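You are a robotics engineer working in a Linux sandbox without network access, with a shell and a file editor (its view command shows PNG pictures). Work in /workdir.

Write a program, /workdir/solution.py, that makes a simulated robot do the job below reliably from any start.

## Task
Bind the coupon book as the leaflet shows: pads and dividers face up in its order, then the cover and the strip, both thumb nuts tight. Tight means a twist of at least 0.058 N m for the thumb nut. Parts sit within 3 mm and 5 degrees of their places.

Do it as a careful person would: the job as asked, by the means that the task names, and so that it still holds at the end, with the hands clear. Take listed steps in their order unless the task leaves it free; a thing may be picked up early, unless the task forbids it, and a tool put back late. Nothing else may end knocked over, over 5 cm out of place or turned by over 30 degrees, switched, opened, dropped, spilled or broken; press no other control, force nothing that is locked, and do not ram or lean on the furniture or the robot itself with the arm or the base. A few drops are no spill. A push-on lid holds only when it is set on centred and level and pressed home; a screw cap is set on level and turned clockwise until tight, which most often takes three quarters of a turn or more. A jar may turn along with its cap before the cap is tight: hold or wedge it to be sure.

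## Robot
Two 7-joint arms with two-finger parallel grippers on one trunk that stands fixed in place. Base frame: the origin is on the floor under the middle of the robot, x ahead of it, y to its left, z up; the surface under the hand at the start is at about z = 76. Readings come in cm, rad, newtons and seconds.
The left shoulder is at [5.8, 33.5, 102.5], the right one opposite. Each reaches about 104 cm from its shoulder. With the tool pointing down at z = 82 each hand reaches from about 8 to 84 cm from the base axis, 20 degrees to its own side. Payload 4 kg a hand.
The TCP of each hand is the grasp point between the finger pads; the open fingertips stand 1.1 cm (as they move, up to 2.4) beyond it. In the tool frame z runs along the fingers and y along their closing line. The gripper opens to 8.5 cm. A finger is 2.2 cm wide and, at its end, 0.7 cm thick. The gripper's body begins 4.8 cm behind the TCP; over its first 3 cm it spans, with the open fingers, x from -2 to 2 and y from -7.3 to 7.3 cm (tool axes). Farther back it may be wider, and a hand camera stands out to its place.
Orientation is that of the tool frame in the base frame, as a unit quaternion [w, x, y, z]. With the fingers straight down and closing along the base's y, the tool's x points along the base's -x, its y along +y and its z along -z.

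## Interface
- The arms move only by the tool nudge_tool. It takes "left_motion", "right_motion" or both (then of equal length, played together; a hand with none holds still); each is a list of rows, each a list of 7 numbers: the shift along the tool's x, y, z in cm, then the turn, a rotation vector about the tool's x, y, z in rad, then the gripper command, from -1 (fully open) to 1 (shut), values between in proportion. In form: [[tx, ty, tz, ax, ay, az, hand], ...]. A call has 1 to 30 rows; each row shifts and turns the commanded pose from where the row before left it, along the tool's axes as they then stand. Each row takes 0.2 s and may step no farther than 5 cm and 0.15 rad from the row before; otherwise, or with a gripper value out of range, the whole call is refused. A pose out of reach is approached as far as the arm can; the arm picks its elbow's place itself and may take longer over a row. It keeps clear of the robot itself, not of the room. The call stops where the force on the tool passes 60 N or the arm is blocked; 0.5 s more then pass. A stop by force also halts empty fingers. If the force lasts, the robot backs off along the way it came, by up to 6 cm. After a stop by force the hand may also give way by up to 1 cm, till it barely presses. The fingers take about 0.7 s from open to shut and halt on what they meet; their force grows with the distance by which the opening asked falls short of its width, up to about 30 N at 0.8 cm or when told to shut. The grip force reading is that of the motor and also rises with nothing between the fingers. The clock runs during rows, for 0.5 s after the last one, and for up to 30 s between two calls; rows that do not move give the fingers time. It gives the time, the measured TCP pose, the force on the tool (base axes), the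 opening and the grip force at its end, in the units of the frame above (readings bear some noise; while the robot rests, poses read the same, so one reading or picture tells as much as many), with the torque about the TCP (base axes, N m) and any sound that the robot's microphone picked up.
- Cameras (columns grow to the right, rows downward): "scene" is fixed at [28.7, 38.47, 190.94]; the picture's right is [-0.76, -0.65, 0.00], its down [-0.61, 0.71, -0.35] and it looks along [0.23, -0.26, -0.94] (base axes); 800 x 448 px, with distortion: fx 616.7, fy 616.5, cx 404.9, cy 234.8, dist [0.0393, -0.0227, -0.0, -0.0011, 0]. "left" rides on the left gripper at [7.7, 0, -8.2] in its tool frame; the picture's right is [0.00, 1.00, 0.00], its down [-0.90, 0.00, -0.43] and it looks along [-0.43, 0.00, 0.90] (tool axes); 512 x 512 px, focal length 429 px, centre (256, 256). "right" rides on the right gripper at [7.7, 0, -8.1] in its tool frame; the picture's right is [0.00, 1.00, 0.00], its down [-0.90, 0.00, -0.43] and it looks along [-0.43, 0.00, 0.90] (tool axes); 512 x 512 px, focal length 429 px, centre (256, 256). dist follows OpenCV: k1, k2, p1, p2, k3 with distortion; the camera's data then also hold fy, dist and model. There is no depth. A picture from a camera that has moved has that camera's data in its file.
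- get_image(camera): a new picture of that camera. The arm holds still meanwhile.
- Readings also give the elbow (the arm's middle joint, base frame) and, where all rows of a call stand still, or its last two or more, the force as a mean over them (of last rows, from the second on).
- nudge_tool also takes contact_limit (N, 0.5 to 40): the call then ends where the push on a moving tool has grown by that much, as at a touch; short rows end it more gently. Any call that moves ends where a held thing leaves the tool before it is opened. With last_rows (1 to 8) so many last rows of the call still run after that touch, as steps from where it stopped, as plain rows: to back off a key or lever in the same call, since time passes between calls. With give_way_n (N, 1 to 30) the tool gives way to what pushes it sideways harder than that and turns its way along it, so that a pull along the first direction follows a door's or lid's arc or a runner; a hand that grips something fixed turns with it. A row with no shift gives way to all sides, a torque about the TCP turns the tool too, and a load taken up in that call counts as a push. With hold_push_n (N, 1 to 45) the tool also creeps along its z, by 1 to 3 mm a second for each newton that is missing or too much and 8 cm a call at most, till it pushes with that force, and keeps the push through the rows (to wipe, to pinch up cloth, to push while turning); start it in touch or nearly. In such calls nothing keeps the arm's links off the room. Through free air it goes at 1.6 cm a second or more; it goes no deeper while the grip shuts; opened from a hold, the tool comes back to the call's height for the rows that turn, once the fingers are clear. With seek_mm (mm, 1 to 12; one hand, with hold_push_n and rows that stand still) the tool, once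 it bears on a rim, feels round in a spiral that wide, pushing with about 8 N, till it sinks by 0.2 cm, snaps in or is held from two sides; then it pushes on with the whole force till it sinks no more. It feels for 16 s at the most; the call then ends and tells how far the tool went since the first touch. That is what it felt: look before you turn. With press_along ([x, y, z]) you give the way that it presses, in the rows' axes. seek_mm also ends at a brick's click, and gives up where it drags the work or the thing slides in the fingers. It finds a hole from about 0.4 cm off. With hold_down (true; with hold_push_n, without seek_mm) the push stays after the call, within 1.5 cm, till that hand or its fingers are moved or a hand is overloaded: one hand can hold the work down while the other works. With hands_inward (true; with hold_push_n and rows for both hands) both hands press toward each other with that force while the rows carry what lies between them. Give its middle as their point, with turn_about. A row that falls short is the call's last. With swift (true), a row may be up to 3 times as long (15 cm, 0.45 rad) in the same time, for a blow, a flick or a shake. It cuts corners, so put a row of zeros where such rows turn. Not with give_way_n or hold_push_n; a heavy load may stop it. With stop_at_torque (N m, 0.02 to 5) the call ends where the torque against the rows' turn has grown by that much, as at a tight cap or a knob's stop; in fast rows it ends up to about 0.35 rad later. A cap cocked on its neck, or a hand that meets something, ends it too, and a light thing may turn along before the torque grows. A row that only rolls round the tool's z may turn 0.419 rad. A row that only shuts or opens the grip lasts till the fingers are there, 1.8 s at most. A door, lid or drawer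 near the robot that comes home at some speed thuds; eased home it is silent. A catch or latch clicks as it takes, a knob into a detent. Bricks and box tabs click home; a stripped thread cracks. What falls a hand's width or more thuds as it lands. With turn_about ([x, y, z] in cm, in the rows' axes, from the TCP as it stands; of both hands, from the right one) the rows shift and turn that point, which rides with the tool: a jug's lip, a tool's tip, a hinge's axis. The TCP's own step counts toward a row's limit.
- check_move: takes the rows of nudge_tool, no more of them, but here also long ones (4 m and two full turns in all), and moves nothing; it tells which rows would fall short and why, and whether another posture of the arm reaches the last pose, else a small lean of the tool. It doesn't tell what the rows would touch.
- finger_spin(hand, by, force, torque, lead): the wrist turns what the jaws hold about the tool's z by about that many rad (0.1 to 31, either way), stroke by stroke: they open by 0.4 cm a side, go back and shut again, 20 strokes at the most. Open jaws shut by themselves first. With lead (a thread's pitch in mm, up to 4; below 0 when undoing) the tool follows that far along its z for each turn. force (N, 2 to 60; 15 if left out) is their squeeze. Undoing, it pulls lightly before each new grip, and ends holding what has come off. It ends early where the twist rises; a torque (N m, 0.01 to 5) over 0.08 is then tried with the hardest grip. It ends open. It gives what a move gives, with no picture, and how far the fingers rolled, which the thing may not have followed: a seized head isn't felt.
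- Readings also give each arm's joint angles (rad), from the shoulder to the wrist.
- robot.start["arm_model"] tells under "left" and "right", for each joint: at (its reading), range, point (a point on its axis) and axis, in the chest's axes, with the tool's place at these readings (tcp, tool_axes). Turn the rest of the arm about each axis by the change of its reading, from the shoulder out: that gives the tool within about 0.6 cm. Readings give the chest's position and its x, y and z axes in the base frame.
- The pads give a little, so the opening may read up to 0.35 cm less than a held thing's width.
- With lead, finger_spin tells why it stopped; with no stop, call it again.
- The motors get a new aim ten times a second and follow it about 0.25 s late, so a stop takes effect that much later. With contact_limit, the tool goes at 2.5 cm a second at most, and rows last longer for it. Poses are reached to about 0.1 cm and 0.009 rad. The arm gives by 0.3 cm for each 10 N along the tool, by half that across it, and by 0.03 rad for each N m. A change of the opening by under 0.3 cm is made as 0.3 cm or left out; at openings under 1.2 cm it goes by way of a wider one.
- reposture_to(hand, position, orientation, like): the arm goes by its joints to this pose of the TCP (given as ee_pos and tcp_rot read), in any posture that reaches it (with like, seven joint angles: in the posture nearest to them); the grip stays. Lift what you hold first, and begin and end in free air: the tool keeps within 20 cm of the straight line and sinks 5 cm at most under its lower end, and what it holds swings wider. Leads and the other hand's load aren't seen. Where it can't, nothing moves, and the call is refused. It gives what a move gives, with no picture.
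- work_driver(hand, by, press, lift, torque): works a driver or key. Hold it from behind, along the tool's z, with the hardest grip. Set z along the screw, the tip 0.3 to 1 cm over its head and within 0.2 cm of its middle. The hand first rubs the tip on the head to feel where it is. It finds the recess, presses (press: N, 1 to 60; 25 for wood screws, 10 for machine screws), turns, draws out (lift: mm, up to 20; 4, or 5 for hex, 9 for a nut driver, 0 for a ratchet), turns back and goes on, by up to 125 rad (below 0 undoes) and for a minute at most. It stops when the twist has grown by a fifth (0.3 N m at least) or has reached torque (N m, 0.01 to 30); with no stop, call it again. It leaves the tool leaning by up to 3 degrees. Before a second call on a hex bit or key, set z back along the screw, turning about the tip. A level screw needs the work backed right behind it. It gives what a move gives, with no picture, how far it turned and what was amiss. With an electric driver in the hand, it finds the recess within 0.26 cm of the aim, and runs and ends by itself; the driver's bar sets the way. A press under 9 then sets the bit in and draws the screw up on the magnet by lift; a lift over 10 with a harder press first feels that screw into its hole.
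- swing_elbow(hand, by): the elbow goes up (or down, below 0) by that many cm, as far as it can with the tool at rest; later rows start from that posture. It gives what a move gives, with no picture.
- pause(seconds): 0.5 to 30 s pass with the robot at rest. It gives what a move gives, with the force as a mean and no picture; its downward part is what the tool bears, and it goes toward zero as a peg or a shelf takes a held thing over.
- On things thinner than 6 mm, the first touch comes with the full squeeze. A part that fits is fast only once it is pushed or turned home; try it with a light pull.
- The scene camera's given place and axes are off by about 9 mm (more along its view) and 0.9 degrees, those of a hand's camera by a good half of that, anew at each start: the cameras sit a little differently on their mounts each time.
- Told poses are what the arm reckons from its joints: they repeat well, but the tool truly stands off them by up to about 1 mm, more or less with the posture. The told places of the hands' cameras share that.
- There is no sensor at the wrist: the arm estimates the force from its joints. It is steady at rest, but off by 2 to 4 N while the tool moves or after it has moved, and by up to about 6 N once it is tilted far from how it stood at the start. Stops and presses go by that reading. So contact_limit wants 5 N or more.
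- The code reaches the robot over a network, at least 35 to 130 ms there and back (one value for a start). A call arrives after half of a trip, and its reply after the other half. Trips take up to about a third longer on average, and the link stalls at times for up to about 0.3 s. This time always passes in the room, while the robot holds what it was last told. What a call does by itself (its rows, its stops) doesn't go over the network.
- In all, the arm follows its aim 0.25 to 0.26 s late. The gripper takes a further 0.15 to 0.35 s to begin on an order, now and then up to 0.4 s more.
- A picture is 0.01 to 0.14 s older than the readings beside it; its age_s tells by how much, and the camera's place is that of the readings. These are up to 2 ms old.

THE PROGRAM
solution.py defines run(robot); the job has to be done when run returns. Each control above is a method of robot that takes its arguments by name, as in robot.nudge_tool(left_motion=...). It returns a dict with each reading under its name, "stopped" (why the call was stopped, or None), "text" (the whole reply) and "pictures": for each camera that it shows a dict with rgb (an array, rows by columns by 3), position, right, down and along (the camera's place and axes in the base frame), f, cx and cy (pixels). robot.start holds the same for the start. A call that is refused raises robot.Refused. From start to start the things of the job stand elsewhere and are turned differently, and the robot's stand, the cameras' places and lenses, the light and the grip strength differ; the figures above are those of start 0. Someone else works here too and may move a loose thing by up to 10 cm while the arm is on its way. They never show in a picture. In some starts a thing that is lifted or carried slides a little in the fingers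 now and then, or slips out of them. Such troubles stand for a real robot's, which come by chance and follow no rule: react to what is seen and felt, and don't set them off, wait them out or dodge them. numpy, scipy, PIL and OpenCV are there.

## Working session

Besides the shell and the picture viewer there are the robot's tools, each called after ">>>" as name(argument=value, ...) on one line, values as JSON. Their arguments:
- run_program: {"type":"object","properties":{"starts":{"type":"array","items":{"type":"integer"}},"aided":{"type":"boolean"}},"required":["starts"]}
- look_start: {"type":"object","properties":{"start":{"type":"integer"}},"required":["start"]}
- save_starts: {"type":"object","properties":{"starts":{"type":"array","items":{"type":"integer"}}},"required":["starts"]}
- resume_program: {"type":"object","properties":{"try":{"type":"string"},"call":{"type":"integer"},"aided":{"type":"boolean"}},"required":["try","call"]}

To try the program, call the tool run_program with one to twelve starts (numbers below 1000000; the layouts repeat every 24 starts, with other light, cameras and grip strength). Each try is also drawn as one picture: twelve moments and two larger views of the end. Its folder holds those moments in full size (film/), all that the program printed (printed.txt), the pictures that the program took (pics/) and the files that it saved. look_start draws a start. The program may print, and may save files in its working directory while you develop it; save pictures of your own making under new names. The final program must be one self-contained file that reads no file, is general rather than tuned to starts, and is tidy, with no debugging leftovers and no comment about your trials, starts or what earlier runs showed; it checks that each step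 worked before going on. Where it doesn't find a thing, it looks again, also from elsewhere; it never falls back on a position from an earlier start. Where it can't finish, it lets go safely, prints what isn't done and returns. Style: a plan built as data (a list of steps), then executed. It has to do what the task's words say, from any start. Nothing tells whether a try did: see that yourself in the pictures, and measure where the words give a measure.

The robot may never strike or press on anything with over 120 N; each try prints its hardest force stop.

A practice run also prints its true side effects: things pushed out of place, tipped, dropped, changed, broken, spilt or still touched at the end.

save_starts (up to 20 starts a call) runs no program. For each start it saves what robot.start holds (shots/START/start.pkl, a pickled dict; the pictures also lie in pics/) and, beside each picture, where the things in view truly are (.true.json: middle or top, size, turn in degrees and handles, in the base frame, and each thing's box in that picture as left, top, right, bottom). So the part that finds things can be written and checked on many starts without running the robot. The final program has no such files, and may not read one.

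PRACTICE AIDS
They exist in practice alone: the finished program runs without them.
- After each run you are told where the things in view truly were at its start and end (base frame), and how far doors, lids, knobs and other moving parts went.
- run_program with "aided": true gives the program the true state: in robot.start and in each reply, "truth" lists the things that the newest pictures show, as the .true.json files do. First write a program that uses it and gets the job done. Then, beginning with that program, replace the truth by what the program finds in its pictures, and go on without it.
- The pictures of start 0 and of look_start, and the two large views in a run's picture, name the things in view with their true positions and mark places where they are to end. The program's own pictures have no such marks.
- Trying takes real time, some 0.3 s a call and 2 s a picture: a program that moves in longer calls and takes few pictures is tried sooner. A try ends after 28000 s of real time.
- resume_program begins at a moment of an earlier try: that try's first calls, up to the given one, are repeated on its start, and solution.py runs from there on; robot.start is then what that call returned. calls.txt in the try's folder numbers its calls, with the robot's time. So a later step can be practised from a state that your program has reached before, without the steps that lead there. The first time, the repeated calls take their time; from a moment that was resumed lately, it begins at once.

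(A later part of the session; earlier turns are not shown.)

```bash
cd /workdir; cat src/d_desk.py
```

```text
# ---------------------------------------------------------------- the desk

def box(frame, low, high):
    low, high = np.array(low, float), np.array(high, float)
    return frame @ shift(*(low + high) / 2), (high - low) / 2


def part_box(part, placed, height=None):
    return box(placed, (-part.length / 2, -part.width / 2, 0),
               (part.length / 2 + part.tab, part.width / 2, height or part.thick))


def nut_box(placed):
    return box(placed, (-NUT_RADIUS, -NUT_RADIUS, 0), (NUT_RADIUS, NUT_RADIUS, NUT_HEIGHT))


def hand_boxes(tool, opening):
    """Boxes around the fingers, the gripper's body, the wrist and the camera."""
    slices = finger_slices(opening)
    fingers = [box(tool, (-thick, -outer, back), (thick, outer, front))
               for front, (back, thick, _, outer) in zip(slices[:, 0], slices[1:])]
    return fingers + [box(tool, (-4.4, -4.4, -35), (4.4, 4.4, -7.5)), box(tool, (0, -3.5, -11), (10, 3.5, -7.5))]


def distances(points, boxes):
    """Each point's distance from the nearest box; below zero inside one."""
    frames, halves = (np.array(column) for column in zip(*boxes))
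    beyond = np.abs(frames[:, :3, :3].transpose(0, 2, 1) @ (points.T - frames[:, :3, 3:])) - halves[..., None]
    return (np.sqrt((np.maximum(beyond, 0) ** 2).sum(1)) + np.minimum(beyond.max(1), 0)).min(0)


class Desk:
    """Where the things are, as last seen."""

    def __init__(self):
        self.board = None
        self.places = {}
        self.rails = []
        self.nuts = []
        self.stacked = []
        self.nuts_on = {}
        self.lost_nut = None
        self.astray = set()

    @property
    def book(self):
        return self.places[BACK]

    def seat(self, part):
        """Where the next layer is to lie."""
        return self.book @ shift(0, BACK.hole_y - part.hole_y, stack_height(self.stacked))

    def shape(self, part):
        return book_shape(self.stacked, list(self.nuts_on.items())) if part is BACK else part_shape(part)

    def face(self, part):
        """The card that shows from above where a part lies, and its height over the part's underside."""
        cards = [card for card in self.stacked if card is not STRIP]
        if part is not BACK or not cards:
            return part, 0.0
        return replace(COVER, spine=BRASS) if STRIP in self.stacked else cards[-1], stack_height(cards[:-1])

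    def is_seated(self, part):
        error = invert(self.seat(part)) @ self.places[part]
        return np.abs(error[:2, 3]).max() < 0.3 and error[2, 3] < 0.35 and slope(error) < 4.5 and abs(heading(error)) < 3

    def is_threaded(self, part):
        """Whether both of the part's holes lie round the posts."""
        off = np.array([apply(invert(self.post(side, 0)) @ self.places[part], (side * HOLE_X, part.hole_y, 0)) for side in SIDES])
        return np.abs(off[:, :2]).max() < 0.35 and off[:, 2].max() < POST_HEIGHT - 0.1

    def owner(self, point, margin=0.0):
        """The part that lies under this point, if any."""
        for part, placed in self.places.items():
            x, y, _ = apply(invert(placed), point)
            if abs(x - part.tab / 2) < (part.length + part.tab) / 2 + margin and abs(y) < part.width / 2 + margin:
                return part
        return None

    def forget_nut(self, nut):
        self.nuts, self.lost_nut = [other for other in self.nuts if other is not nut], nut

    def post(self, side, height):
        """The frame on a post's axis at this height over the board."""
        return self.book @ shift(side * HOLE_X, BACK.hole_y, height)

    def backdrop(self):
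        """The room behind the board that the leaflet, leaning back, the round basket and the gift box take up."""
        edge = self.board @ shift(0, BOARD_WIDTH / 2)
        return [box(edge @ shift(0, 0.4) @ turn("x", -24.5), (-70, 0, -1), (70, 12, 29.5)),
                box(edge, (-70, 1.7, 0), (-32, 30, 8.4)), box(edge, (-32, 2.7, 0), (-27, 30, 8.4)),
                box(edge, (29.4, 2.3, 0), (70, 30, 11.9))]

    def book_boxes(self):
        """Boxes around the stack, the posts with the gap between them, and the nuts on them."""
        cards, reach = [part for part in self.stacked if part is not STRIP], HOLE_X + POST_RADIUS
        return [part_box(replace(BACK, tab=max(card.tab for card in [BACK] + cards)), self.book, stack_height(cards)),
                part_box(STRIP, self.post(0, 0), stack_height(self.stacked)),
                box(self.post(0, 0), (-reach, -POST_RADIUS, 0), (reach, POST_RADIUS, POST_HEIGHT)),
                *[nut_box(self.post(side, height)) for side, height in self.nuts_on.items()]]

    def obstacles(self, but=None):
        """Boxes around all that stands on the desk, but for one part or nut."""
        rail = np.array([RAIL_WIDTH, BOARD_WIDTH, 0]) / 2
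        return (self.backdrop() + (self.book_boxes() if BACK in self.places else [])
                + [box(frame, -rail, rail + RAIL_HEIGHT * UP) for frame in self.rails]
                + [part_box(part, placed) for part, placed in self.places.items() if part is not BACK and part is not but]
                + [nut_box(nut) for nut in self.nuts if nut is not but])


# ---------------------------------------------------------------- moving about

def clearance(tools, points, boxes):
    """For each pose of the tool, the room between its points and the boxes or the board."""
    spots = [apply(tool, points) for tool in tools]
    return np.array([min(distances(spot, boxes).min(), spot[:, 2].min() - BOARD_TOP) for spot in spots])


class Pilot:
    """Takes the hands through free air."""

    def __init__(self, rig, desk):
        self.rig, self.desk = rig, desk

    def route(self, arm, goal, lift, stride):
        """A way to the goal that rises by lift first and comes down at the end."""
        start, change = arm.aim, arm.yaw_change(goal)
        if not lift:
            return [arm.within_reach(tool) for tool in between(start, goal, change, stride, 7)[:-1]] + [goal]
        height = min(max(start[2, 3], goal[2, 3]), min(start[2, 3], goal[2, 3]) + 8) + lift
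        rises = [max(height - end[2, 3], 0) for end in (start, goal)]
        away = -0.2 * self.desk.board[:3, 1] if self.desk.board is not None else 0
        top, over = (shift(*rise * (UP + away)) @ end for rise, end in zip(rises, (start, goal)))
        tools = (between(start, top, None, stride, 7) + [top] + between(top, over, change, stride, 7) + [over]
                 + between(over, goal, None, stride, 7))
        return [arm.within_reach(tool) for tool in tools[:-1]] + [goal]

    def is_clear(self, arm, tools, opening):
        if self.desk.board is None:
            return True
        points = np.vstack([hand_points(opening), hand_points(arm.read("width")), arm.load])
        tools, other = [arm.aim] + tools, self.rig.other(arm)
        room = clearance(tools, points, self.desk.obstacles() + hand_boxes(other.tool, other.read("width")))
        travelled = np.cumsum([0] + [gap(a, b)[0] for a, b in zip(tools, tools[1:])])
        needed = np.minimum(room[0] + 0.15 * travelled, room[-1] + 0.15 * (travelled[-1] - travelled))
        return (room >= np.minimum(needed - 0.25, 1.2)).all()

    def travel(self, arm, goal, opening):
        """Follows the lowest clear route that the arm can; tells whether there was one."""
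        for lift in (0, 3, 7, 13):
            tools = self.route(arm, goal, lift, 3.0 if len(arm.load) else 4.0)
            if self.is_clear(arm, self.route(arm, goal, lift, 1.5), opening) and arm.can_follow(tools):
                if arm.follow(tools, opening):
                    return True
                if self.rig.reading["stopped"]:
                    raise Trouble(f"the {arm.name} hand was stopped on its way: {self.rig.reading['stopped']}")
        return False

    def go(self, arm, goal, opening=None, alone=True):
        """Brings the hand to the goal, the other one out of its way first; tells whether it got there."""
        opening = arm.opening if opening is None else opening
        if alone:
            self.rest(self.rig.other(arm))
        if self.travel(arm, goal, opening):
            return True
        return not len(arm.load) and self.unwind(arm) and self.travel(arm, goal, opening)

    def unwind(self, arm):
        """Takes the arm back from the desk and into its plainest posture."""
        home = arm.resting_pose()
        if not self.travel(arm, home, arm.opening):
            for share in (1, 0.7, 0.4):
                if self.travel(arm, shift(*share * (home[:3, 3] - arm.aim[:3, 3])) @ arm.aim, arm.opening):
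                    break
            else:
                return False
        return arm.reposture(home)

    def rest(self, arm):
        if not (arm.is_resting() or self.travel(arm, arm.resting_pose(), arm.opening) or self.unwind(arm)):
            raise Trouble(f"the {arm.name} hand can't get out of the way")

    def viewpoints(self, arm, target, distance, yaw, tilt):
        """Poses from which the camera looks at the target, the nearest to the wished yaw and tilt first."""
        to_shoulder = unit(np.cross(UP, arm.shoulder - target))
        options = sorted(product((0, 7, 14, 21, 28, 36, 44, -8, -16, -24), (0, -25, 25, -50, 50, -90, 90, 180)),
                         key=lambda option: abs(option[0]) + 0.5 * abs(option[1]))
        for lean, spin in options:
            tool = twist(np.r_[target, np.radians(lean) * to_shoulder]) @ turn("z", yaw + spin) @ FLIP @ turn("y", tilt)
            tool = tool @ shift(*-apply(arm.mount, (0, 0, distance)))
            if arm.reaches(tool, 1.5) and (self.desk.board is None or clearance(
                    [tool], hand_points(FULL_OPENING), self.desk.obstacles())[0] > 2):
                yield tool

    def look(self, arm):
        view = arm.look()
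        if self.desk.board is not None:
            view.balance(self.desk.board)
        return view

    def look_at(self, arm, target, distance, yaw, tilt=0, alone=True):
        """A view of the target from the side yaw; a tilt of 25 degrees brings the camera straight above it."""
        for tool, _ in zip(self.viewpoints(arm, np.asarray(target, float), distance, yaw, tilt), range(3)):
            if self.go(arm, tool, FULL_OPENING, alone):
                return self.look(arm)
        raise Trouble(f"the {arm.name} hand can't get a view of the place")
```

```bash
cd /workdir; cat src/a_base.py src/b_rig.py
```

```text
"""Binds the coupon book: threads pads, dividers, cover and strip on the posts and tightens both thumb nuts.

Lengths are in cm, poses are 4x4 matrices in the base frame. A flat part's origin is the middle of its
underside; x runs along it, y toward its holes and z out of its face. The board's x runs to the reader's
right and its y toward the leaflet.
"""
from dataclasses import dataclass, replace
from functools import lru_cache
from itertools import islice, product

import cv2
import numpy as np
from scipy.optimize import linear_sum_assignment
from scipy.spatial.transform import Rotation


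# ---------------------------------------------------------------- the job

@dataclass(frozen=True)
class Part:
    name: str
    length: float
    width: float
    thick: float
    colour: tuple
    hole_y: float = 1.8
    tab: float = 0.0
    spine: tuple = None
    daisy: tuple = None


def pad(shade, colour):
    return Part(shade + " pad", 12.0, 5.4, 0.6, colour, daisy=CREAM)


def divider(shade, colour):
    return Part(shade + " divider", 12.0, 5.4, 0.15, colour, tab=1.2)


# Colours are red, green and blue against the grey board, scaled so that the greatest is 1.
PURPLE, CREAM, BRASS = (0.83, 0.64, 1.0), (1.0, 0.93, 0.86), (1.0, 0.74, 0.28)
BACK = Part("back cover", 12.4, 5.6, 0.3, PURPLE)
COVER = Part("front cover", 12.4, 5.6, 0.25, (1.0, 0.88, 0.83), spine=PURPLE)
PANEL, PANEL_Y = Part("floral panel", 11.8, 3.8, COVER.thick, COVER.colour), -0.7
STRIP = Part("binding strip", 10.8, 1.5, 0.3, BRASS, hole_y=0.0)
LAYERS = [
    pad("blue", (0.41, 0.71, 1.0)), divider("teal", (0.46, 1.0, 0.91)),
    pad("green", (0.63, 1.0, 0.46)), divider("brown", (1.0, 0.77, 0.52)),
    pad("yellow", (1.0, 0.9, 0.35)), divider("red", (1.0, 0.35, 0.34)),
    pad("orange", (1.0, 0.56, 0.19)), divider("white", (1.0, 0.97, 0.93)),
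    pad("pink", (1.0, 0.6, 0.67)), COVER, STRIP,
]
PARTS = [BACK] + LAYERS
CARDS = PARTS[:-1]

HOLE_X, HOLE_RADIUS = 4.0, 0.3
POST_RADIUS, POST_HEIGHT = 0.225, 5.4
NUT_RADIUS, NUT_HEIGHT, NUT_SHOULDER, NUT_TOP_RADIUS, NUT_BORE = 0.8, 1.2, 0.9, 0.6, 0.3
NUT_ENTRY, NUT_PITCH, TIGHT_TWIST = POST_HEIGHT - 0.4, 0.08, 0.058
BOARD_LENGTH, BOARD_WIDTH, BOARD_TOP = 86.0, 26.0, 76.6
RAIL_HEIGHT, RAIL_WIDTH, RAIL_GAUGE = 0.8, 0.7, 5.2

HANDS = ("left", "right")
SIDES = {-1: "left", 1: "right"}
FULL_OPENING = 8.52
UPPER_ARM, FOREARM, WRIST_LENGTH = 42.1, 31.4, 30.95
ARM_SPAN = (26.0, 72.8)


class Trouble(Exception):
    """A step did not work out."""


# ---------------------------------------------------------------- geometry

UP = np.array([0.0, 0.0, 1.0])
FLIP = np.diag([1.0, -1.0, -1.0, 1.0])


def pose(rotation, position):
    matrix = np.eye(4)
    matrix[:3, :3], matrix[:3, 3] = rotation, position
    return matrix


def shift(x=0.0, y=0.0, z=0.0):
    return pose(np.eye(3), (x, y, z))


def turn(axis, degrees):
    i, j = {"x": (1, 2), "y": (2, 0), "z": (0, 1)}[axis]
    matrix, angle = np.eye(4), np.radians(degrees)
    matrix[i, i] = matrix[j, j] = np.cos(angle)
    matrix[j, i], matrix[i, j] = np.sin(angle), -np.sin(angle)
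    return matrix


def twist(six):
    """The pose made of a shift and a rotation vector."""
    return pose(cv2.Rodrigues(np.array(six[3:6], float))[0], six[:3])


def invert(matrix):
    return pose(matrix[:3, :3].T, -matrix[:3, :3].T @ matrix[:3, 3])


def apply(matrix, points):
    return np.asarray(points, float) @ matrix[:3, :3].T + matrix[:3, 3]


def rotation_vector(matrix):
    return Rotation.from_matrix(matrix[:3, :3]).as_rotvec()


def gap(a, b):
    """Distance and angle in degrees between two poses."""
    between = invert(a) @ b
    return np.linalg.norm(between[:3, 3]), np.degrees(np.linalg.norm(rotation_vector(between)))


def bearing(vector):
    return np.degrees(np.arctan2(vector[1], vector[0]))


def heading(matrix):
    return bearing(matrix[:, 0])


def slope(matrix):
    """Degrees between a pose's z and the vertical."""
    return np.degrees(np.arccos(np.clip(matrix[2, 2], -1, 1)))


def level(matrix):
    return shift(*matrix[:3, 3]) @ turn("z", heading(matrix))


def wrap(degrees):
    return (degrees + 180) % 360 - 180


def unit(vector):
    return vector / np.linalg.norm(vector, axis=-1, keepdims=True)


def grid(*axes):
    return np.array(list(product(*axes)), float)


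def part_points(part):
    """Points that span a flat part, in its own frame."""
    along = np.linspace(-part.length / 2, part.length / 2 + part.tab, 13)
    return grid(along, np.linspace(-part.width / 2, part.width / 2, 6), (0, part.thick))


NUT_POINTS = grid((-NUT_RADIUS, NUT_RADIUS), (-NUT_RADIUS, NUT_RADIUS), (0, NUT_HEIGHT))
# A nut that stands, lies on its side or is upside down, in a level frame under its middle.
NUT_RESTS = (np.eye(4), shift(-NUT_HEIGHT / 2, 0, NUT_RADIUS) @ turn("y", 90), shift(z=NUT_HEIGHT) @ turn("y", 180))


def quarter_turns(nut):
    """How many quarter turns a nut is from standing."""
    return round(slope(nut) / 90)


def footing(nut):
    return level(nut @ invert(NUT_RESTS[quarter_turns(nut)]))


def fingertip(opening):
    """How far the fingertips stand beyond the TCP."""
    return np.sqrt(5.715 ** 2 - (opening / 2 - 0.49) ** 2) - 3.254


def finger_sections(opening):
    """Sections of a finger from its tip to its knuckle: z, half thickness in x, inner y and outer y."""
    tip, half = fingertip(opening), opening / 2
    return np.array([(tip, 1.1, half, half + 0.7), (tip - 2.0, 1.1, half, half + 0.75),
                     (tip - 3.75, 1.4, half, half + 1.7), (tip - 5.1, 1.9, half, half + 3.1),
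                     (-7.5, 2.0, 0.0, 6.3 + opening / 12)])


def finger_slices(opening):
    """The same at closer intervals."""
    sections = finger_sections(opening)
    levels = np.r_[sections[0, 0] - np.array([0, 0.5, 1.1, 2, 3, 3.75, 4.4, 5.1]), -4.2, -5.5, -6.5, -7.5]
    return np.transpose([np.interp(-levels, -sections[:, 0], column) for column in sections.T])


@lru_cache
def hand_points(opening):
    """Points that span the fingers, the gripper's body, its camera and the wrist, in the tool frame."""
    points = [grid((-thick, 0, thick), (-outer, -inner, inner, outer), (z,)) for z, thick, inner, outer in finger_slices(opening)]
    around = np.radians(np.arange(0, 360, 30))
    for z, radius in ((-9, 3.9), (-13, 3.9), (-17, 4.6), (-24, 4.6), (-31, 4.8)):
        points.append(np.c_[radius * np.cos(around), radius * np.sin(around), np.full(12, z)])
    points.append(grid((5.6, 10.0), (-2.3, 0, 2.3), (-7.6, -11)))
    return np.vstack(points)


# ---------------------------------------------------------------- the arms

def split_lean(tool):
    """A tool's orientation as a lean away from straight down (a rotation vector) and a yaw in degrees."""
    axis = np.cross(-UP, tool[:3, 2])
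    lean = axis / max(np.linalg.norm(axis), 1e-9) * np.arccos(np.clip(-tool[2, 2], -1, 1))
    return lean, heading(twist(np.r_[0, 0, 0, -lean]) @ tool)


def between(start, goal, yaw_change, stride, swing):
    """Poses from start to goal, at most stride cm and swing degrees apart."""
    (lean0, yaw0), (lean1, yaw1) = split_lean(start), split_lean(goal)
    if yaw_change is None:
        yaw_change = wrap(yaw1 - yaw0)
    angle = abs(yaw_change) + np.degrees(np.linalg.norm(lean1 - lean0))
    travel = goal[:3, 3] - start[:3, 3]
    count = int(max(1, np.ceil(np.linalg.norm(travel) / stride), np.ceil(angle / swing)))
    return [twist(np.r_[start[:3, 3] + t * travel, lean0 + t * (lean1 - lean0)])
            @ turn("z", yaw0 + t * yaw_change) @ FLIP for t in np.arange(1, count + 1) / count]


class Arm:
    """One arm: its readings, the pose it was last told, and its moves."""

    def __init__(self, rig, name):
        self.rig, self.name = rig, name
        start = rig.robot.start
        chest = pose(np.transpose(start["chest axes"]), start["chest position"])
        self.shoulder = apply(chest, start["arm_model"][name]["point"][1])
        self.sense = np.sign(start["arm_model"][name]["axis"][0][2])
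        self.aim, self.settled = self.tool, 1
        self.opening = self.read("width")
        self.mount = invert(self.tool) @ camera_pose(start["pictures"][name])
        self.mount_error = np.eye(4)
        self.calibrated = False
        self.load = np.zeros((0, 3))

    def read(self, what):
        return self.rig.reading[f"{self.name}_{what}"]

    @property
    def tool(self):
        return pose(Rotation.from_quat(np.roll(self.read("tcp_rot"), -1)).as_matrix(), self.read("ee_pos"))

    def wrist_offset(self, tool):
        return tool[:3, 3] - WRIST_LENGTH * tool[:3, 2] - self.shoulder

    def reach_to_spare(self, tool):
        distance = np.linalg.norm(self.wrist_offset(tool))
        return min(distance - ARM_SPAN[0], ARM_SPAN[1] - distance)

    def winding(self, tool):
        """Degrees between the camera's side of the hand and the way from the shoulder to the wrist."""
        return wrap(split_lean(tool)[1] - bearing(self.wrist_offset(tool)))

    def forearm(self, tool):
        """The forearm's direction, with the elbow up."""
        offset = self.wrist_offset(tool)
        span = np.linalg.norm(offset)
        droop = np.arccos(np.clip((span ** 2 + FOREARM ** 2 - UPPER_ARM ** 2) / (2 * span * FOREARM), -1, 1))
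        return twist(np.r_[0, 0, 0, droop * unit(np.cross(UP, offset))])[:3, :3] @ unit(offset)

    def wrist_bend(self, tool):
        return np.degrees(np.arccos(np.clip(self.forearm(tool) @ tool[:3, 2], -1, 1)))

    def skeleton(self, tool):
        """Points along the arm from its foot to the gripper's flange."""
        wrist = self.shoulder + self.wrist_offset(tool)
        joints = [self.shoulder - 25 * UP, self.shoulder, wrist - FOREARM * self.forearm(tool), wrist, apply(tool, (0, 0, -15))]
        return np.vstack([np.linspace(a, b, 9) for a, b in zip(joints, joints[1:])])

    def reaches(self, tool, spare=0.0, bend=35):
        return self.reach_to_spare(tool) >= spare and abs(self.winding(tool)) < 135 and bend < self.wrist_bend(tool) < 110

    def within_reach(self, tool):
        """The pose, drawn toward the shoulder or pushed from it as far as the arm's span asks."""
        offset = self.wrist_offset(tool)
        span = np.clip(np.linalg.norm(offset), *ARM_SPAN)
        outward = np.sqrt(max(span ** 2 - offset[2] ** 2, 100))
        return shift(*unit(offset[:2]) * outward - offset[:2]) @ tool

    def yaw_change(self, goal):
        """The turn to the goal that keeps the wrist's last joint off its stops."""
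        now = self.winding(self.aim)
        now += 360 * round((self.sense * np.degrees(self.read("joint angles")[6]) - now) / 360)
        change = wrap(split_lean(goal)[1] - split_lean(self.aim)[1])
        return change + 360 * round((self.winding(goal) - now - change) / 360)

    def rows(self, poses, openings):
        """The rows that lead through the poses, rounded as the robot takes them, and where they end."""
        at, rows = self.aim, []
        for goal, opening in zip(poses, np.broadcast_to(openings, len(poses))):
            step = invert(at) @ goal
            six = np.r_[np.round(step[:3, 3], 2), np.round(rotation_vector(step), 3)]
            rows.append([*six.tolist(), float(np.clip(1 - 2 * opening / FULL_OPENING, -1, 1))])
            at = at @ twist(six)
        return rows, at

    def can_follow(self, poses):
        sparse = poses[::-1][::-(-len(poses) // 30)][::-1]
        try:
            reply = self.rig.robot.check_move(**{self.name + "_motion": self.rows(sparse, self.opening)[0]})
        except self.rig.robot.Refused:
            return False
        return not any("short" in key for key in reply)

    def follow(self, poses, opening=None, **options):
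        """Moves through the poses, with one opening or one for each; tells whether the hand got to the last."""
        openings = np.broadcast_to(self.opening if opening is None else opening, len(poses))
        self.opening = float(openings[-1])
        for first in range(0, len(poses), 30):
            rows, self.aim = self.rows(poses[first:first + 30], openings[first:first + 30])
            self.rig.call("nudge_tool", **{self.name + "_motion": rows}, **options)
            distance, angle = gap(self.aim, self.tool)
            if self.rig.reading["stopped"] or distance > 0.6 or angle > 3:
                self.resume_here()
                return False
        self.settled += 1
        self.aim = self.aim @ twist(self.lag() / min(self.settled, 8))
        return True

    def lag(self):
        error = invert(self.aim) @ self.tool
        return np.r_[error[:3, 3], rotation_vector(error)]

    def resume_here(self):
        self.aim, self.settled = self.tool, 1

    def line(self, goal, stride=2.0, opening=None, **options):
        return self.follow(between(self.aim, goal, None, stride, 6), opening, **options)

    def rise(self, height):
        """Goes straight up, however hard the hand was pressing."""
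        top = self.tool[2, 3] + height
        for _ in range(3):
            self.resume_here()
            way = between(self.aim, shift(z=top - self.aim[2, 3]) @ self.aim, None, 1.0, 6)
            self.follow([self.within_reach(tool) for tool in way])
            if self.rig.reading["stopped"] or self.tool[2, 3] > top - 0.7:
                return

    def rolled(self, degrees, stride, start=None):
        """Poses that turn the tool about its own axis, clockwise for a thing that it points at."""
        count = int(np.ceil(abs(degrees) / stride))
        return [(self.aim if start is None else start) @ turn("z", degrees * k / count) for k in range(1, count + 1)]

    def press(self, poses, force, **options):
        """Moves through the poses while pushing straight down."""
        self.follow(poses, hold_push_n=force, press_along=(-self.aim[2, :3]).round(3).tolist(), **options)
        self.resume_here()

    def grip(self, opening):
        self.opening = opening
        rows = self.rows([self.aim], opening)[0]
        self.rig.call("nudge_tool", **{self.name + "_motion": rows})

    def holds(self, width):
        return abs(self.read("width") - width + 0.1) < 0.35 and self.read("grip_force") > 6

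    def reposture(self, goal):
        swivel, roll = self.sense * np.radians([bearing(self.wrist_offset(goal)), self.winding(goal)])
        like = [swivel, 0.5, 0, 1.4, 0, 1.2, roll]
        orientation = np.roll(Rotation.from_matrix(goal[:3, :3]).as_quat(), 1)
        done = self.rig.call("reposture_to", hand=self.name, position=goal[:3, 3].tolist(),
                             orientation=orientation.tolist(), like=[float(angle) for angle in like])
        self.resume_here()
        distance, angle = gap(self.tool, goal)
        return done and distance < 1 and angle < 4

    def resting_pose(self):
        outward = np.sign(self.shoulder[1])
        return shift(*self.shoulder + (20, 20 * outward, 7)) @ turn("z", 45 + 45 * outward) @ FLIP

    def is_resting(self):
        return np.linalg.norm(self.read("ee_pos") - self.resting_pose()[:3, 3]) < 3

    def look(self):
        picture = self.rig.robot.get_image(camera=self.name)["pictures"][self.name]
        return View(picture, self)


class Rig:
    def __init__(self, robot):
        self.robot, self.reading = robot, robot.start
        self.arms = [Arm(self, name) for name in HANDS]

    def other(self, arm):
        return self.arms[arm is self.arms[0]]

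    def call(self, control, **arguments):
        """Makes a call that moves; after a refusal the readings are taken afresh."""
        try:
            self.reading = getattr(self.robot, control)(**arguments)
            return True
        except self.robot.Refused:
            self.reading = self.robot.pause(seconds=0.5)
            return False
```

```bash
cd /workdir; cat src/g_bind.py src/y_run.py
```

```text
# ---------------------------------------------------------------- binding

class Lost(Trouble):
    """The thing has left the fingers."""


class Awkward(Trouble):
    """The thing lies so that no hand can take it."""


class Binder:
    """The steps of the job."""

    TRIAL_OFFSETS = ((0, 0), (0, 0), (0, 0.1), (0, -0.1), (0.1, 0), (-0.1, 0), (0, 0))
    IN_HAND = (1.5, 0.1, 0.5, 0.06, 0.2, 0.02)
    NUT_IN_HAND = (0.5, 0.02, 0.05, 1e-3, 0.03, 1e-4)
    DRAG_PUSH, NUT_PUSH, BOOK_PUSH = 6, 8, 18

    def __init__(self, robot):
        self.rig, self.desk = Rig(robot), Desk()
        self.pilot = Pilot(self.rig, self.desk)
        self.scout = Scout(self.rig, self.desk, self.pilot)
        self.planner = Planner(self.rig, self.desk)
        self.held = None

    def survey(self):
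        if self.desk.board is None:
            self.scout.find_board()
        self.scout.survey()

    def calibrate(self):
        for arm in self.rig.arms:
            if not arm.calibrated:
                self.scout.calibrate(arm)

    # Taking and carrying

    def approach(self, grasps, what):
        """Brings the open hand before the first of the grasps that it can get to."""
        for grasp in islice(grasps, 4):
            if self.pilot.go(grasp.arm, grasp.source @ grasp.hold @ shift(z=-APPROACH), grasp.opening):
                return grasp
        raise Awkward(f"neither hand can get at the {what}")

    def seize(self, grasp, points, what):
        """Goes in, shuts the fingers and makes sure that they hold the thing."""
        arm, goal = grasp.arm, grasp.source @ grasp.hold
        arm.resume_here()
        if not (arm.line(goal @ shift(z=-2.5)) and arm.line(goal, 0.4, contact_limit=8)):
            if gap(arm.tool, goal)[0] > 0.25:
                raise Trouble(f"the fingers met something over the {what}")
        arm.grip(grasp.width - SQUEEZE)
        if not arm.holds(grasp.width):
            arm.grip(grasp.opening)
            raise Trouble(f"the fingers missed the {what}")
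        hold = invert(grasp.source) @ arm.tool
        grasp.hold = shift(0, grasp.hold[1, 3] - hold[1, 3]) @ hold
        arm.load, self.held = apply(invert(grasp.hold), points), grasp

    def confirm(self, grasp, what):
        if not grasp.arm.holds(grasp.width) or "held thing left" in str(self.rig.reading["stopped"]):
            raise Lost(f"the {what} has left the fingers")

    def lift(self, grasp, height, what):
        grasp.arm.rise(height)
        self.confirm(grasp, what)

    def carry(self, grasp, place, what):
        try:
            arrived = self.pilot.go(grasp.arm, place @ grasp.hold)
        finally:
            self.confirm(grasp, what)
        if not arrived:
            raise Trouble(f"the {what} can't be brought to the book")

    def slide(self, grasp, place, what, stride=1.0, **options):
        """Takes the held thing straight to a place; tells whether nothing stopped it."""
        arrived = grasp.arm.line(place @ grasp.hold, stride, **options)
        self.confirm(grasp, what)
        return arrived

    def let_go(self, grasp):
        grasp.arm.grip(grasp.opening)
        grasp.arm.load, self.held = np.zeros((0, 3)), None

    def back_off(self, arm, distance=APPROACH):
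        arm.resume_here()
        arm.follow([arm.within_reach(tool) for tool in between(arm.aim, arm.aim @ shift(z=-distance), None, 2.0, 6)])

    def find_in_hand(self, grasp, shape, leeway, view, what):
        """Finds how the thing sits in the fingers now; returns its pose."""
        expected = view.tool @ invert(grasp.hold)
        pivot = grasp.hold[0, 3] + fingertip(grasp.width) * grasp.hold[0, 2]

        def merit(found):
            return found.support - 0.1 * (gap(found.pose, expected)[0] > 0.3)

        best = fit(shape, expected, [view], leeway, NARROW[1:])
        for slip, pitch in sorted(product((0, 0.5, -0.5, 1.1, -1.1), (0, 8, -8, 18, -18)), key=lambda pair: np.abs(pair) @ (10, 1)):
            if merit(best) > 0.87:
                break
            start = expected @ shift(pivot) @ turn("y", pitch) @ shift(slip - pivot)
            best = max(best, fit(shape, start, [view], leeway, NARROW), key=merit)
        if not best.good(0.55, 0.3):
            raise Trouble(f"the {what} can't be made out in the fingers")
        grasp.hold = invert(best.pose) @ view.tool
        grasp.arm.load = apply(invert(view.tool) @ best.pose @ invert(expected) @ view.tool, grasp.arm.load)
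        return best.pose

    def check_book(self, view):
        if not self.scout.follow_book([view]):
            self.desk.astray.add(BACK)
            raise Trouble("the book is not where it was")

    def put_back(self):
        """Sets down what a hand holds where it was taken from."""
        grasp = self.held
        try:
            if grasp.arm.holds(grasp.width):
                self.lift(grasp, max(BOARD_TOP + HOVER - (grasp.arm.tool @ invert(grasp.hold))[2, 3], 0), "load")
                self.carry(grasp, shift(z=3) @ grasp.source, "load")
                self.slide(grasp, shift(z=0.05) @ grasp.source, "load", 0.4, contact_limit=8)
        finally:
            self.let_go(grasp)

    def clear_hands(self):
        """Lets go safely and lifts both hands off the work."""
        try:
            if self.held:
                self.put_back()
        except Trouble as trouble:
            print(trouble)
        for arm in sorted(self.rig.arms, key=lambda arm: arm.tool[2, 2]):
            if arm.tool[2, 3] < BOARD_TOP + 11:
                if 0.5 < arm.read("width") and arm.read("grip_force") > 6:
                    arm.grip(min(arm.read("width") + NUT_PLAY, FULL_OPENING))
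                arm.rise(2.0)
                self.back_off(arm, 6)

    def withdraw(self):
        self.clear_hands()
        for arm in self.rig.arms:
            try:
                self.pilot.rest(arm)
            except Trouble as trouble:
                print(trouble)

    # Pads, dividers, cover and strip

    def find(self, *parts):
        for part in parts:
            if part in self.desk.astray or part not in self.desk.places:
                self.scout.search(part)

    def lay(self, part):
        desk = self.desk
        self.find(BACK, part)
        if desk.is_threaded(part) and not desk.is_seated(part):
            self.shove(part, self.planner.pushes(part))
        if not desk.is_seated(part):
            try:
                grasp = self.pick(part)
            except Awkward:
                self.shove(part, self.planner.drags(part))
                grasp = self.pick(part)
            try:
                self.thread(part, grasp)
            except Lost:
                desk.places[part] = grasp.arm.tool @ invert(grasp.hold)
                raise
            finally:
                desk.places.setdefault(part, grasp.source)
            self.inspect(part, grasp.arm)
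        desk.stacked.append(part)
        del desk.places[part]

    def pick(self, part):
        desk = self.desk
        desk.astray.add(part)
        for _ in range(3):
            grasp, last = self.approach(self.planner.card_grasps(part), part.name), desk.places[part]
            views = [self.pilot.look(grasp.arm)]
            found = self.scout.spot(part, last, views, 2.5, SETTLED)
            if found is None or discord(part, found.pose, views) > 0.35:
                raise Trouble(f"the {part.name} is not where it was")
            placed = desk.places[part] = holes_to_the_back(part, found.pose, views)
            if gap(placed, last)[0] < 0.4 and gap(placed, last)[1] < 3:
                grasp.source = placed @ invert(last) @ grasp.source
                self.seize(grasp, part_points(part), part.name)
                del desk.places[part]
                return grasp
        raise Trouble(f"the {part.name} won't stay put")

    def shove(self, part, ways):
        """Slides a part by a fingertip, in the first of the ways that a hand can, and finds it again."""
        self.desk.astray.add(part)
        for arm, tool, way in islice(ways, 3):
            if self.pilot.go(arm, shift(z=APPROACH) @ tool, 0):
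                arm.line(shift(z=2) @ tool)
                arm.line(tool, 0.4, contact_limit=6)
                arm.press([arm.aim] * 4, self.DRAG_PUSH)
                arm.press(between(arm.aim, shift(*way) @ arm.aim, None, 0.3, 6), self.DRAG_PUSH)
                self.desk.places[part] = shift(*way) @ self.desk.places[part]
                arm.rise(APPROACH)
                return self.find(part)
        raise Trouble(f"the {part.name} can neither be taken nor slid")

    def sight(self, part, grasp):
        """A view past the held part, which is masked in it; also returns where the part is."""
        view = self.pilot.look(grasp.arm)
        placed = self.find_in_hand(grasp, part_shape(part), self.IN_HAND, view, part.name)
        view.hide(apply(placed, part_points(part)), 4)
        return view, placed

    def thread(self, part, grasp):
        """Brings the held part's holes over the posts, lowers it along them and lets go."""
        desk, arm, what = self.desk, grasp.arm, part.name
        on_posts = distances(apply(grasp.source, part_points(part)), desk.book_boxes()).min() < 0.5
        self.lift(grasp, BOARD_TOP + HOVER - grasp.source[2, 3] if on_posts else 2.0, what)
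        for aside in self.TRIAL_OFFSETS:
            self.carry(grasp, hover_place(desk.book, grasp.hold, HOVER), what)
            self.check_book(self.sight(part, grasp)[0])
            above = desk.book @ shift(*aside, POST_HEIGHT) @ shift(0, BACK.hole_y - part.hole_y)
            release = desk.seat(part) @ shift(*aside, overhang(grasp.hold, part.width) + 0.1)
            entered = shift(z=max(-0.8, release[2, 3] - above[2, 3])) @ above
            arm.resume_here()
            self.slide(grasp, shift(z=1.4) @ above, what, 1.5)
            self.slide(grasp, shift(z=0.3) @ above, what, 0.4)
            if self.slide(grasp, entered, what, 0.1, contact_limit=6):
                error = invert(entered) @ self.sight(part, grasp)[1]
                if slope(error) < 2.5 and abs(error[2, 3]) < 0.25:
                    self.slide(grasp, release, what, 0.4, contact_limit=8)
                    self.let_go(grasp)
                    desk.places[part] = desk.seat(part)
                    return
            self.lift(grasp, HOVER - POST_HEIGHT + 0.8, what)
        raise Trouble(f"the {what} won't go on the posts")

    def inspect(self, part, arm):
        """Makes sure that the part lies flat on top of the stack."""
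        desk = self.desk
        self.back_off(arm)
        view, seat = self.pilot.look(arm), desk.seat(part)
        found = fit(lambda eye: outline(part, eye), seat, [view], (0.3, 0.3, 0.3, 0.03, 0.03, 0.03), NARROW)
        below = ([BACK] + desk.stacked)[-1]
        desk.places[part] = found.pose
        if not (found.good(0.6) and desk.is_seated(part) and (part is STRIP or discord(part, seat, [view]) < discord(below, seat, [view]))):
            raise Trouble(f"the {part.name} doesn't show on top of the stack")
        desk.astray.discard(part)
        desk.stacked.append(part)
        self.scout.follow_book([view])
        desk.stacked.pop()

    # Thumb nuts

    def set_nut(self, side):
        desk = self.desk
        self.find(BACK)
        if desk.lost_nut is not None and gap(desk.lost_nut, desk.post(side, NUT_ENTRY))[0] < 2.5:
            post = desk.post(side, NUT_ENTRY)[:3, 3]
            arm = self.scout.watcher(post)
            if self.nut_sits(side, self.pilot.look_at(arm, post, 20, bearing(post - arm.shoulder))):
                return
        if desk.lost_nut is not None:
            self.scout.search_nut()
        for _ in range(5):
            grasp = self.pick_nut(side)
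            try:
                if grasp.berth is None:
                    self.cap(side, grasp)
                    break
                self.put_nut_down(grasp)
            finally:
                desk.lost_nut = grasp.arm.tool @ invert(grasp.hold)
        else:
            raise Trouble("the thumb nut can't be stood up")
        self.back_off(grasp.arm, 5)
        if not self.nut_sits(side, self.pilot.look(grasp.arm)):
            raise Trouble("the thumb nut doesn't show on its post")

    def nut_sits(self, side, view):
        self.check_book(view)
        if self.scout.nut_on_post(side, view) is not None:
            self.desk.nuts_on[side], self.desk.lost_nut = NUT_ENTRY, None
        return side in self.desk.nuts_on

    def pick_nut(self, side):
        desk = self.desk
        for _ in range(3):
            if not desk.nuts:
                self.scout.search_nut()
            last = min(desk.nuts, key=lambda nut: gap(nut, desk.post(side, 0))[0] + 100 * quarter_turns(nut))
            grasps = self.planner.nut_moves(last) if quarter_turns(last) else self.planner.nut_grasps(last, side)
            try:
                grasp = self.approach(grasps, "thumb nut")
            finally:
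                desk.forget_nut(last)
            found = surest(nut_fits(footing(last), [self.pilot.look(grasp.arm)]))
            distance, angle = gap(found.pose, last)
            if not found.good(0.6):
                self.scout.search_nut()
            elif distance > 0.35 or angle > 10:
                desk.nuts.append(found.pose)
            else:
                grasp.source = found.pose @ invert(last) @ grasp.source
                self.seize(grasp, NUT_POINTS, "thumb nut")
                return grasp
        raise Trouble("the thumb nut won't stay put")

    def put_nut_down(self, grasp):
        what = "thumb nut"
        self.lift(grasp, 2.5, what)
        self.carry(grasp, shift(z=2.5) @ grasp.berth, what)
        self.slide(grasp, shift(z=0.6) @ grasp.berth, what)
        self.slide(grasp, grasp.berth, what, 0.2, contact_limit=8)
        self.let_go(grasp)
        self.back_off(grasp.arm, 5)
        ground = footing(grasp.berth)
        self.desk.nuts.append(shift(z=BOARD_TOP - ground[2, 3]) @ grasp.berth)

    def sight_nut(self, grasp):
        """A view past the held nut, which is masked in it."""
        view = self.pilot.look(grasp.arm)
        view.hide(apply(self.find_in_hand(grasp, nut_shape, self.NUT_IN_HAND, view, "thumb nut"), NUT_POINTS), 2)
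        return view

    def cap(self, side, grasp):
        """Sets the held nut over the tip of its post and lets go."""
        desk, arm, what = self.desk, grasp.arm, "thumb nut"
        self.lift(grasp, max(BOARD_TOP + HOVER - grasp.source[2, 3], 1), what)
        for aside in self.TRIAL_OFFSETS:
            self.carry(grasp, desk.post(side, HOVER) @ shift(0, -2.5) @ turn("z", grasp.spin), what)
            self.check_book(self.sight_nut(grasp))
            tip = desk.post(side, POST_HEIGHT) @ shift(*aside) @ turn("z", grasp.spin)
            arm.resume_here()
            self.slide(grasp, shift(z=1.2) @ tip, what, 1.5)
            self.slide(grasp, shift(z=0.3) @ tip, what, 0.4)
            if not self.slide(grasp, shift(z=NUT_ENTRY - POST_HEIGHT - 0.25) @ tip, what, 0.1, contact_limit=6):
                arm.press([arm.aim] * 4, self.NUT_PUSH)
            if (arm.tool @ invert(grasp.hold))[2, 3] < BOARD_TOP + (NUT_ENTRY + POST_HEIGHT) / 2 or self.has_caught(grasp):
                return self.let_go(grasp)
        raise Trouble("the thumb nut won't go on its post")

    def has_caught(self, grasp):
        """Lifts the held nut a little; if the book comes with it, the thread has caught and both go down again."""
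        arm, down = grasp.arm, grasp.arm.tool
        self.lift(grasp, HOVER - POST_HEIGHT, "thumb nut")
        view = self.pilot.look(arm)
        view.hide(apply(view.tool, arm.load), 4)
        if self.scout.follow_book([view]):
            return False
        arm.line(down, 0.3, contact_limit=8)
        return True

    def tighten(self, side):
        """Turns a nut home stroke by stroke while the other hand holds the book down."""
        desk = self.desk
        self.find(BACK)
        arm, press, (first, last) = self.bring_hands(side)
        idle = np.mean(self.twists(arm, (first - last) / 2, 36))
        self.hold_book(self.rig.other(arm), desk.book @ press)
        self.check_book(self.pilot.look(arm))
        wrench = self.planner.wrench_pose(arm, side, last)
        arm.line(shift(z=2.5) @ wrench)
        arm.line(wrench, 0.5, contact_limit=8)
        if gap(arm.tool, wrench)[0] > 0.3:
            raise Trouble("the fingers can't get round the thumb nut")
        while desk.nuts_on[side] > stack_height(desk.stacked):
            self.stroke(arm, side, first - last, first - last)
        for _ in range(5):
            self.stroke(arm, side, first - last, 0)
            if np.mean(self.twists(arm, first - last, 12)) - idle > TIGHT_TWIST:
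                self.clear_hands()
                self.pilot.rest(arm)
                return
        raise Trouble("the thumb nut doesn't get tight")

    def bring_hands(self, side):
        """Brings one hand over a nut and the other over the cover's far end.

        Returns the first, the pose in the book's frame at which the second is to press, and the stroke's ends.
        """
        for arm, press in islice(self.planner.pressing_poses(side), 5):
            ends, on_book = self.planner.stroke_ends(arm, side), invert(self.desk.book) @ press
            above = arm.within_reach(shift(z=6) @ self.planner.wrench_pose(arm, side, np.mean(ends)))
            try:
                there = self.pilot.go(self.rig.other(arm), shift(z=4) @ press, 0) and self.pilot.go(arm, above, NUT_OPENING, alone=False)
            except Trouble as trouble:
                print(trouble)
                continue
            if there and all(arm.can_follow(arm.rolled(np.mean(ends) - end, 24)) for end in ends):
                self.check_book(self.pilot.look(arm))
                return arm, on_book, ends
        raise Trouble("the hands can't get at the book together")

    def hold_book(self, arm, tool):
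        arm.line(shift(z=1) @ tool)
        arm.line(tool, 0.5, contact_limit=8)
        arm.press([arm.aim] * 10, self.BOOK_PUSH, hold_down=True)
        if not -0.9 < arm.tool[2, 3] - tool[2, 3] < 0.1:
            raise Trouble("the fingers don't bear on the cover")

    def stroke(self, arm, side, back, forth):
        """Opens the fingers, turns them back round the nut, shuts them and turns the nut, by so many degrees."""
        width = 2 * NUT_RADIUS
        idling = [arm.aim] + arm.rolled(-back, 23.9)
        working = [idling[-1]] + arm.rolled(forth, 23.9, idling[-1])
        arm.follow(idling + working, [NUT_OPENING] * len(idling) + [width - SQUEEZE] * len(working))
        if self.rig.reading["stopped"] or not arm.holds(width):
            raise Trouble("the fingers lost the thumb nut")
        self.desk.nuts_on[side] -= NUT_PITCH * forth / 360

    def twists(self, arm, degrees, count):
        """Readings of the torque against a clockwise turn in so many steps; each is rough, so their mean counts."""
        readings = []
        for _ in range(count):
            arm.follow(arm.rolled(degrees / count, 23.9))
            readings.append(arm.read("moment")[2])
        return readings


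# ---------------------------------------------------------------- the plan

@dataclass(frozen=True)
class Step:
    what: str
    action: str
    arguments: tuple = ()
    attempts: int = 10


PLAN = [
    Step("finding the parts", "survey", attempts=3),
    Step("calibrating the other camera", "calibrate", attempts=3),
    *[Step(f"laying the {part.name} on the posts", "lay", (part,)) for part in LAYERS],
    *[Step(f"setting on the {name} thumb nut", "set_nut", (side,)) for side, name in SIDES.items()],
    *[Step(f"tightening the {name} thumb nut", "tighten", (side,), 4) for side, name in SIDES.items()],
]


def perform(binder, step):
    """Does a step, anew after each trouble; tells whether it was done."""
    for _ in range(step.attempts):
        try:
            getattr(binder, step.action)(*step.arguments)
            return True
        except Trouble as trouble:
            print(f"While {step.what}: {trouble}.")
            binder.clear_hands()
    return False


def run(robot):
    binder, left = Binder(robot), list(PLAN)
    try:
        while left and perform(binder, left[0]):
            left.pop(0)
    finally:
        binder.withdraw()
        print("Not done: " + "; ".join(step.what for step in left) + "." if left else "The coupon book is bound.")
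```

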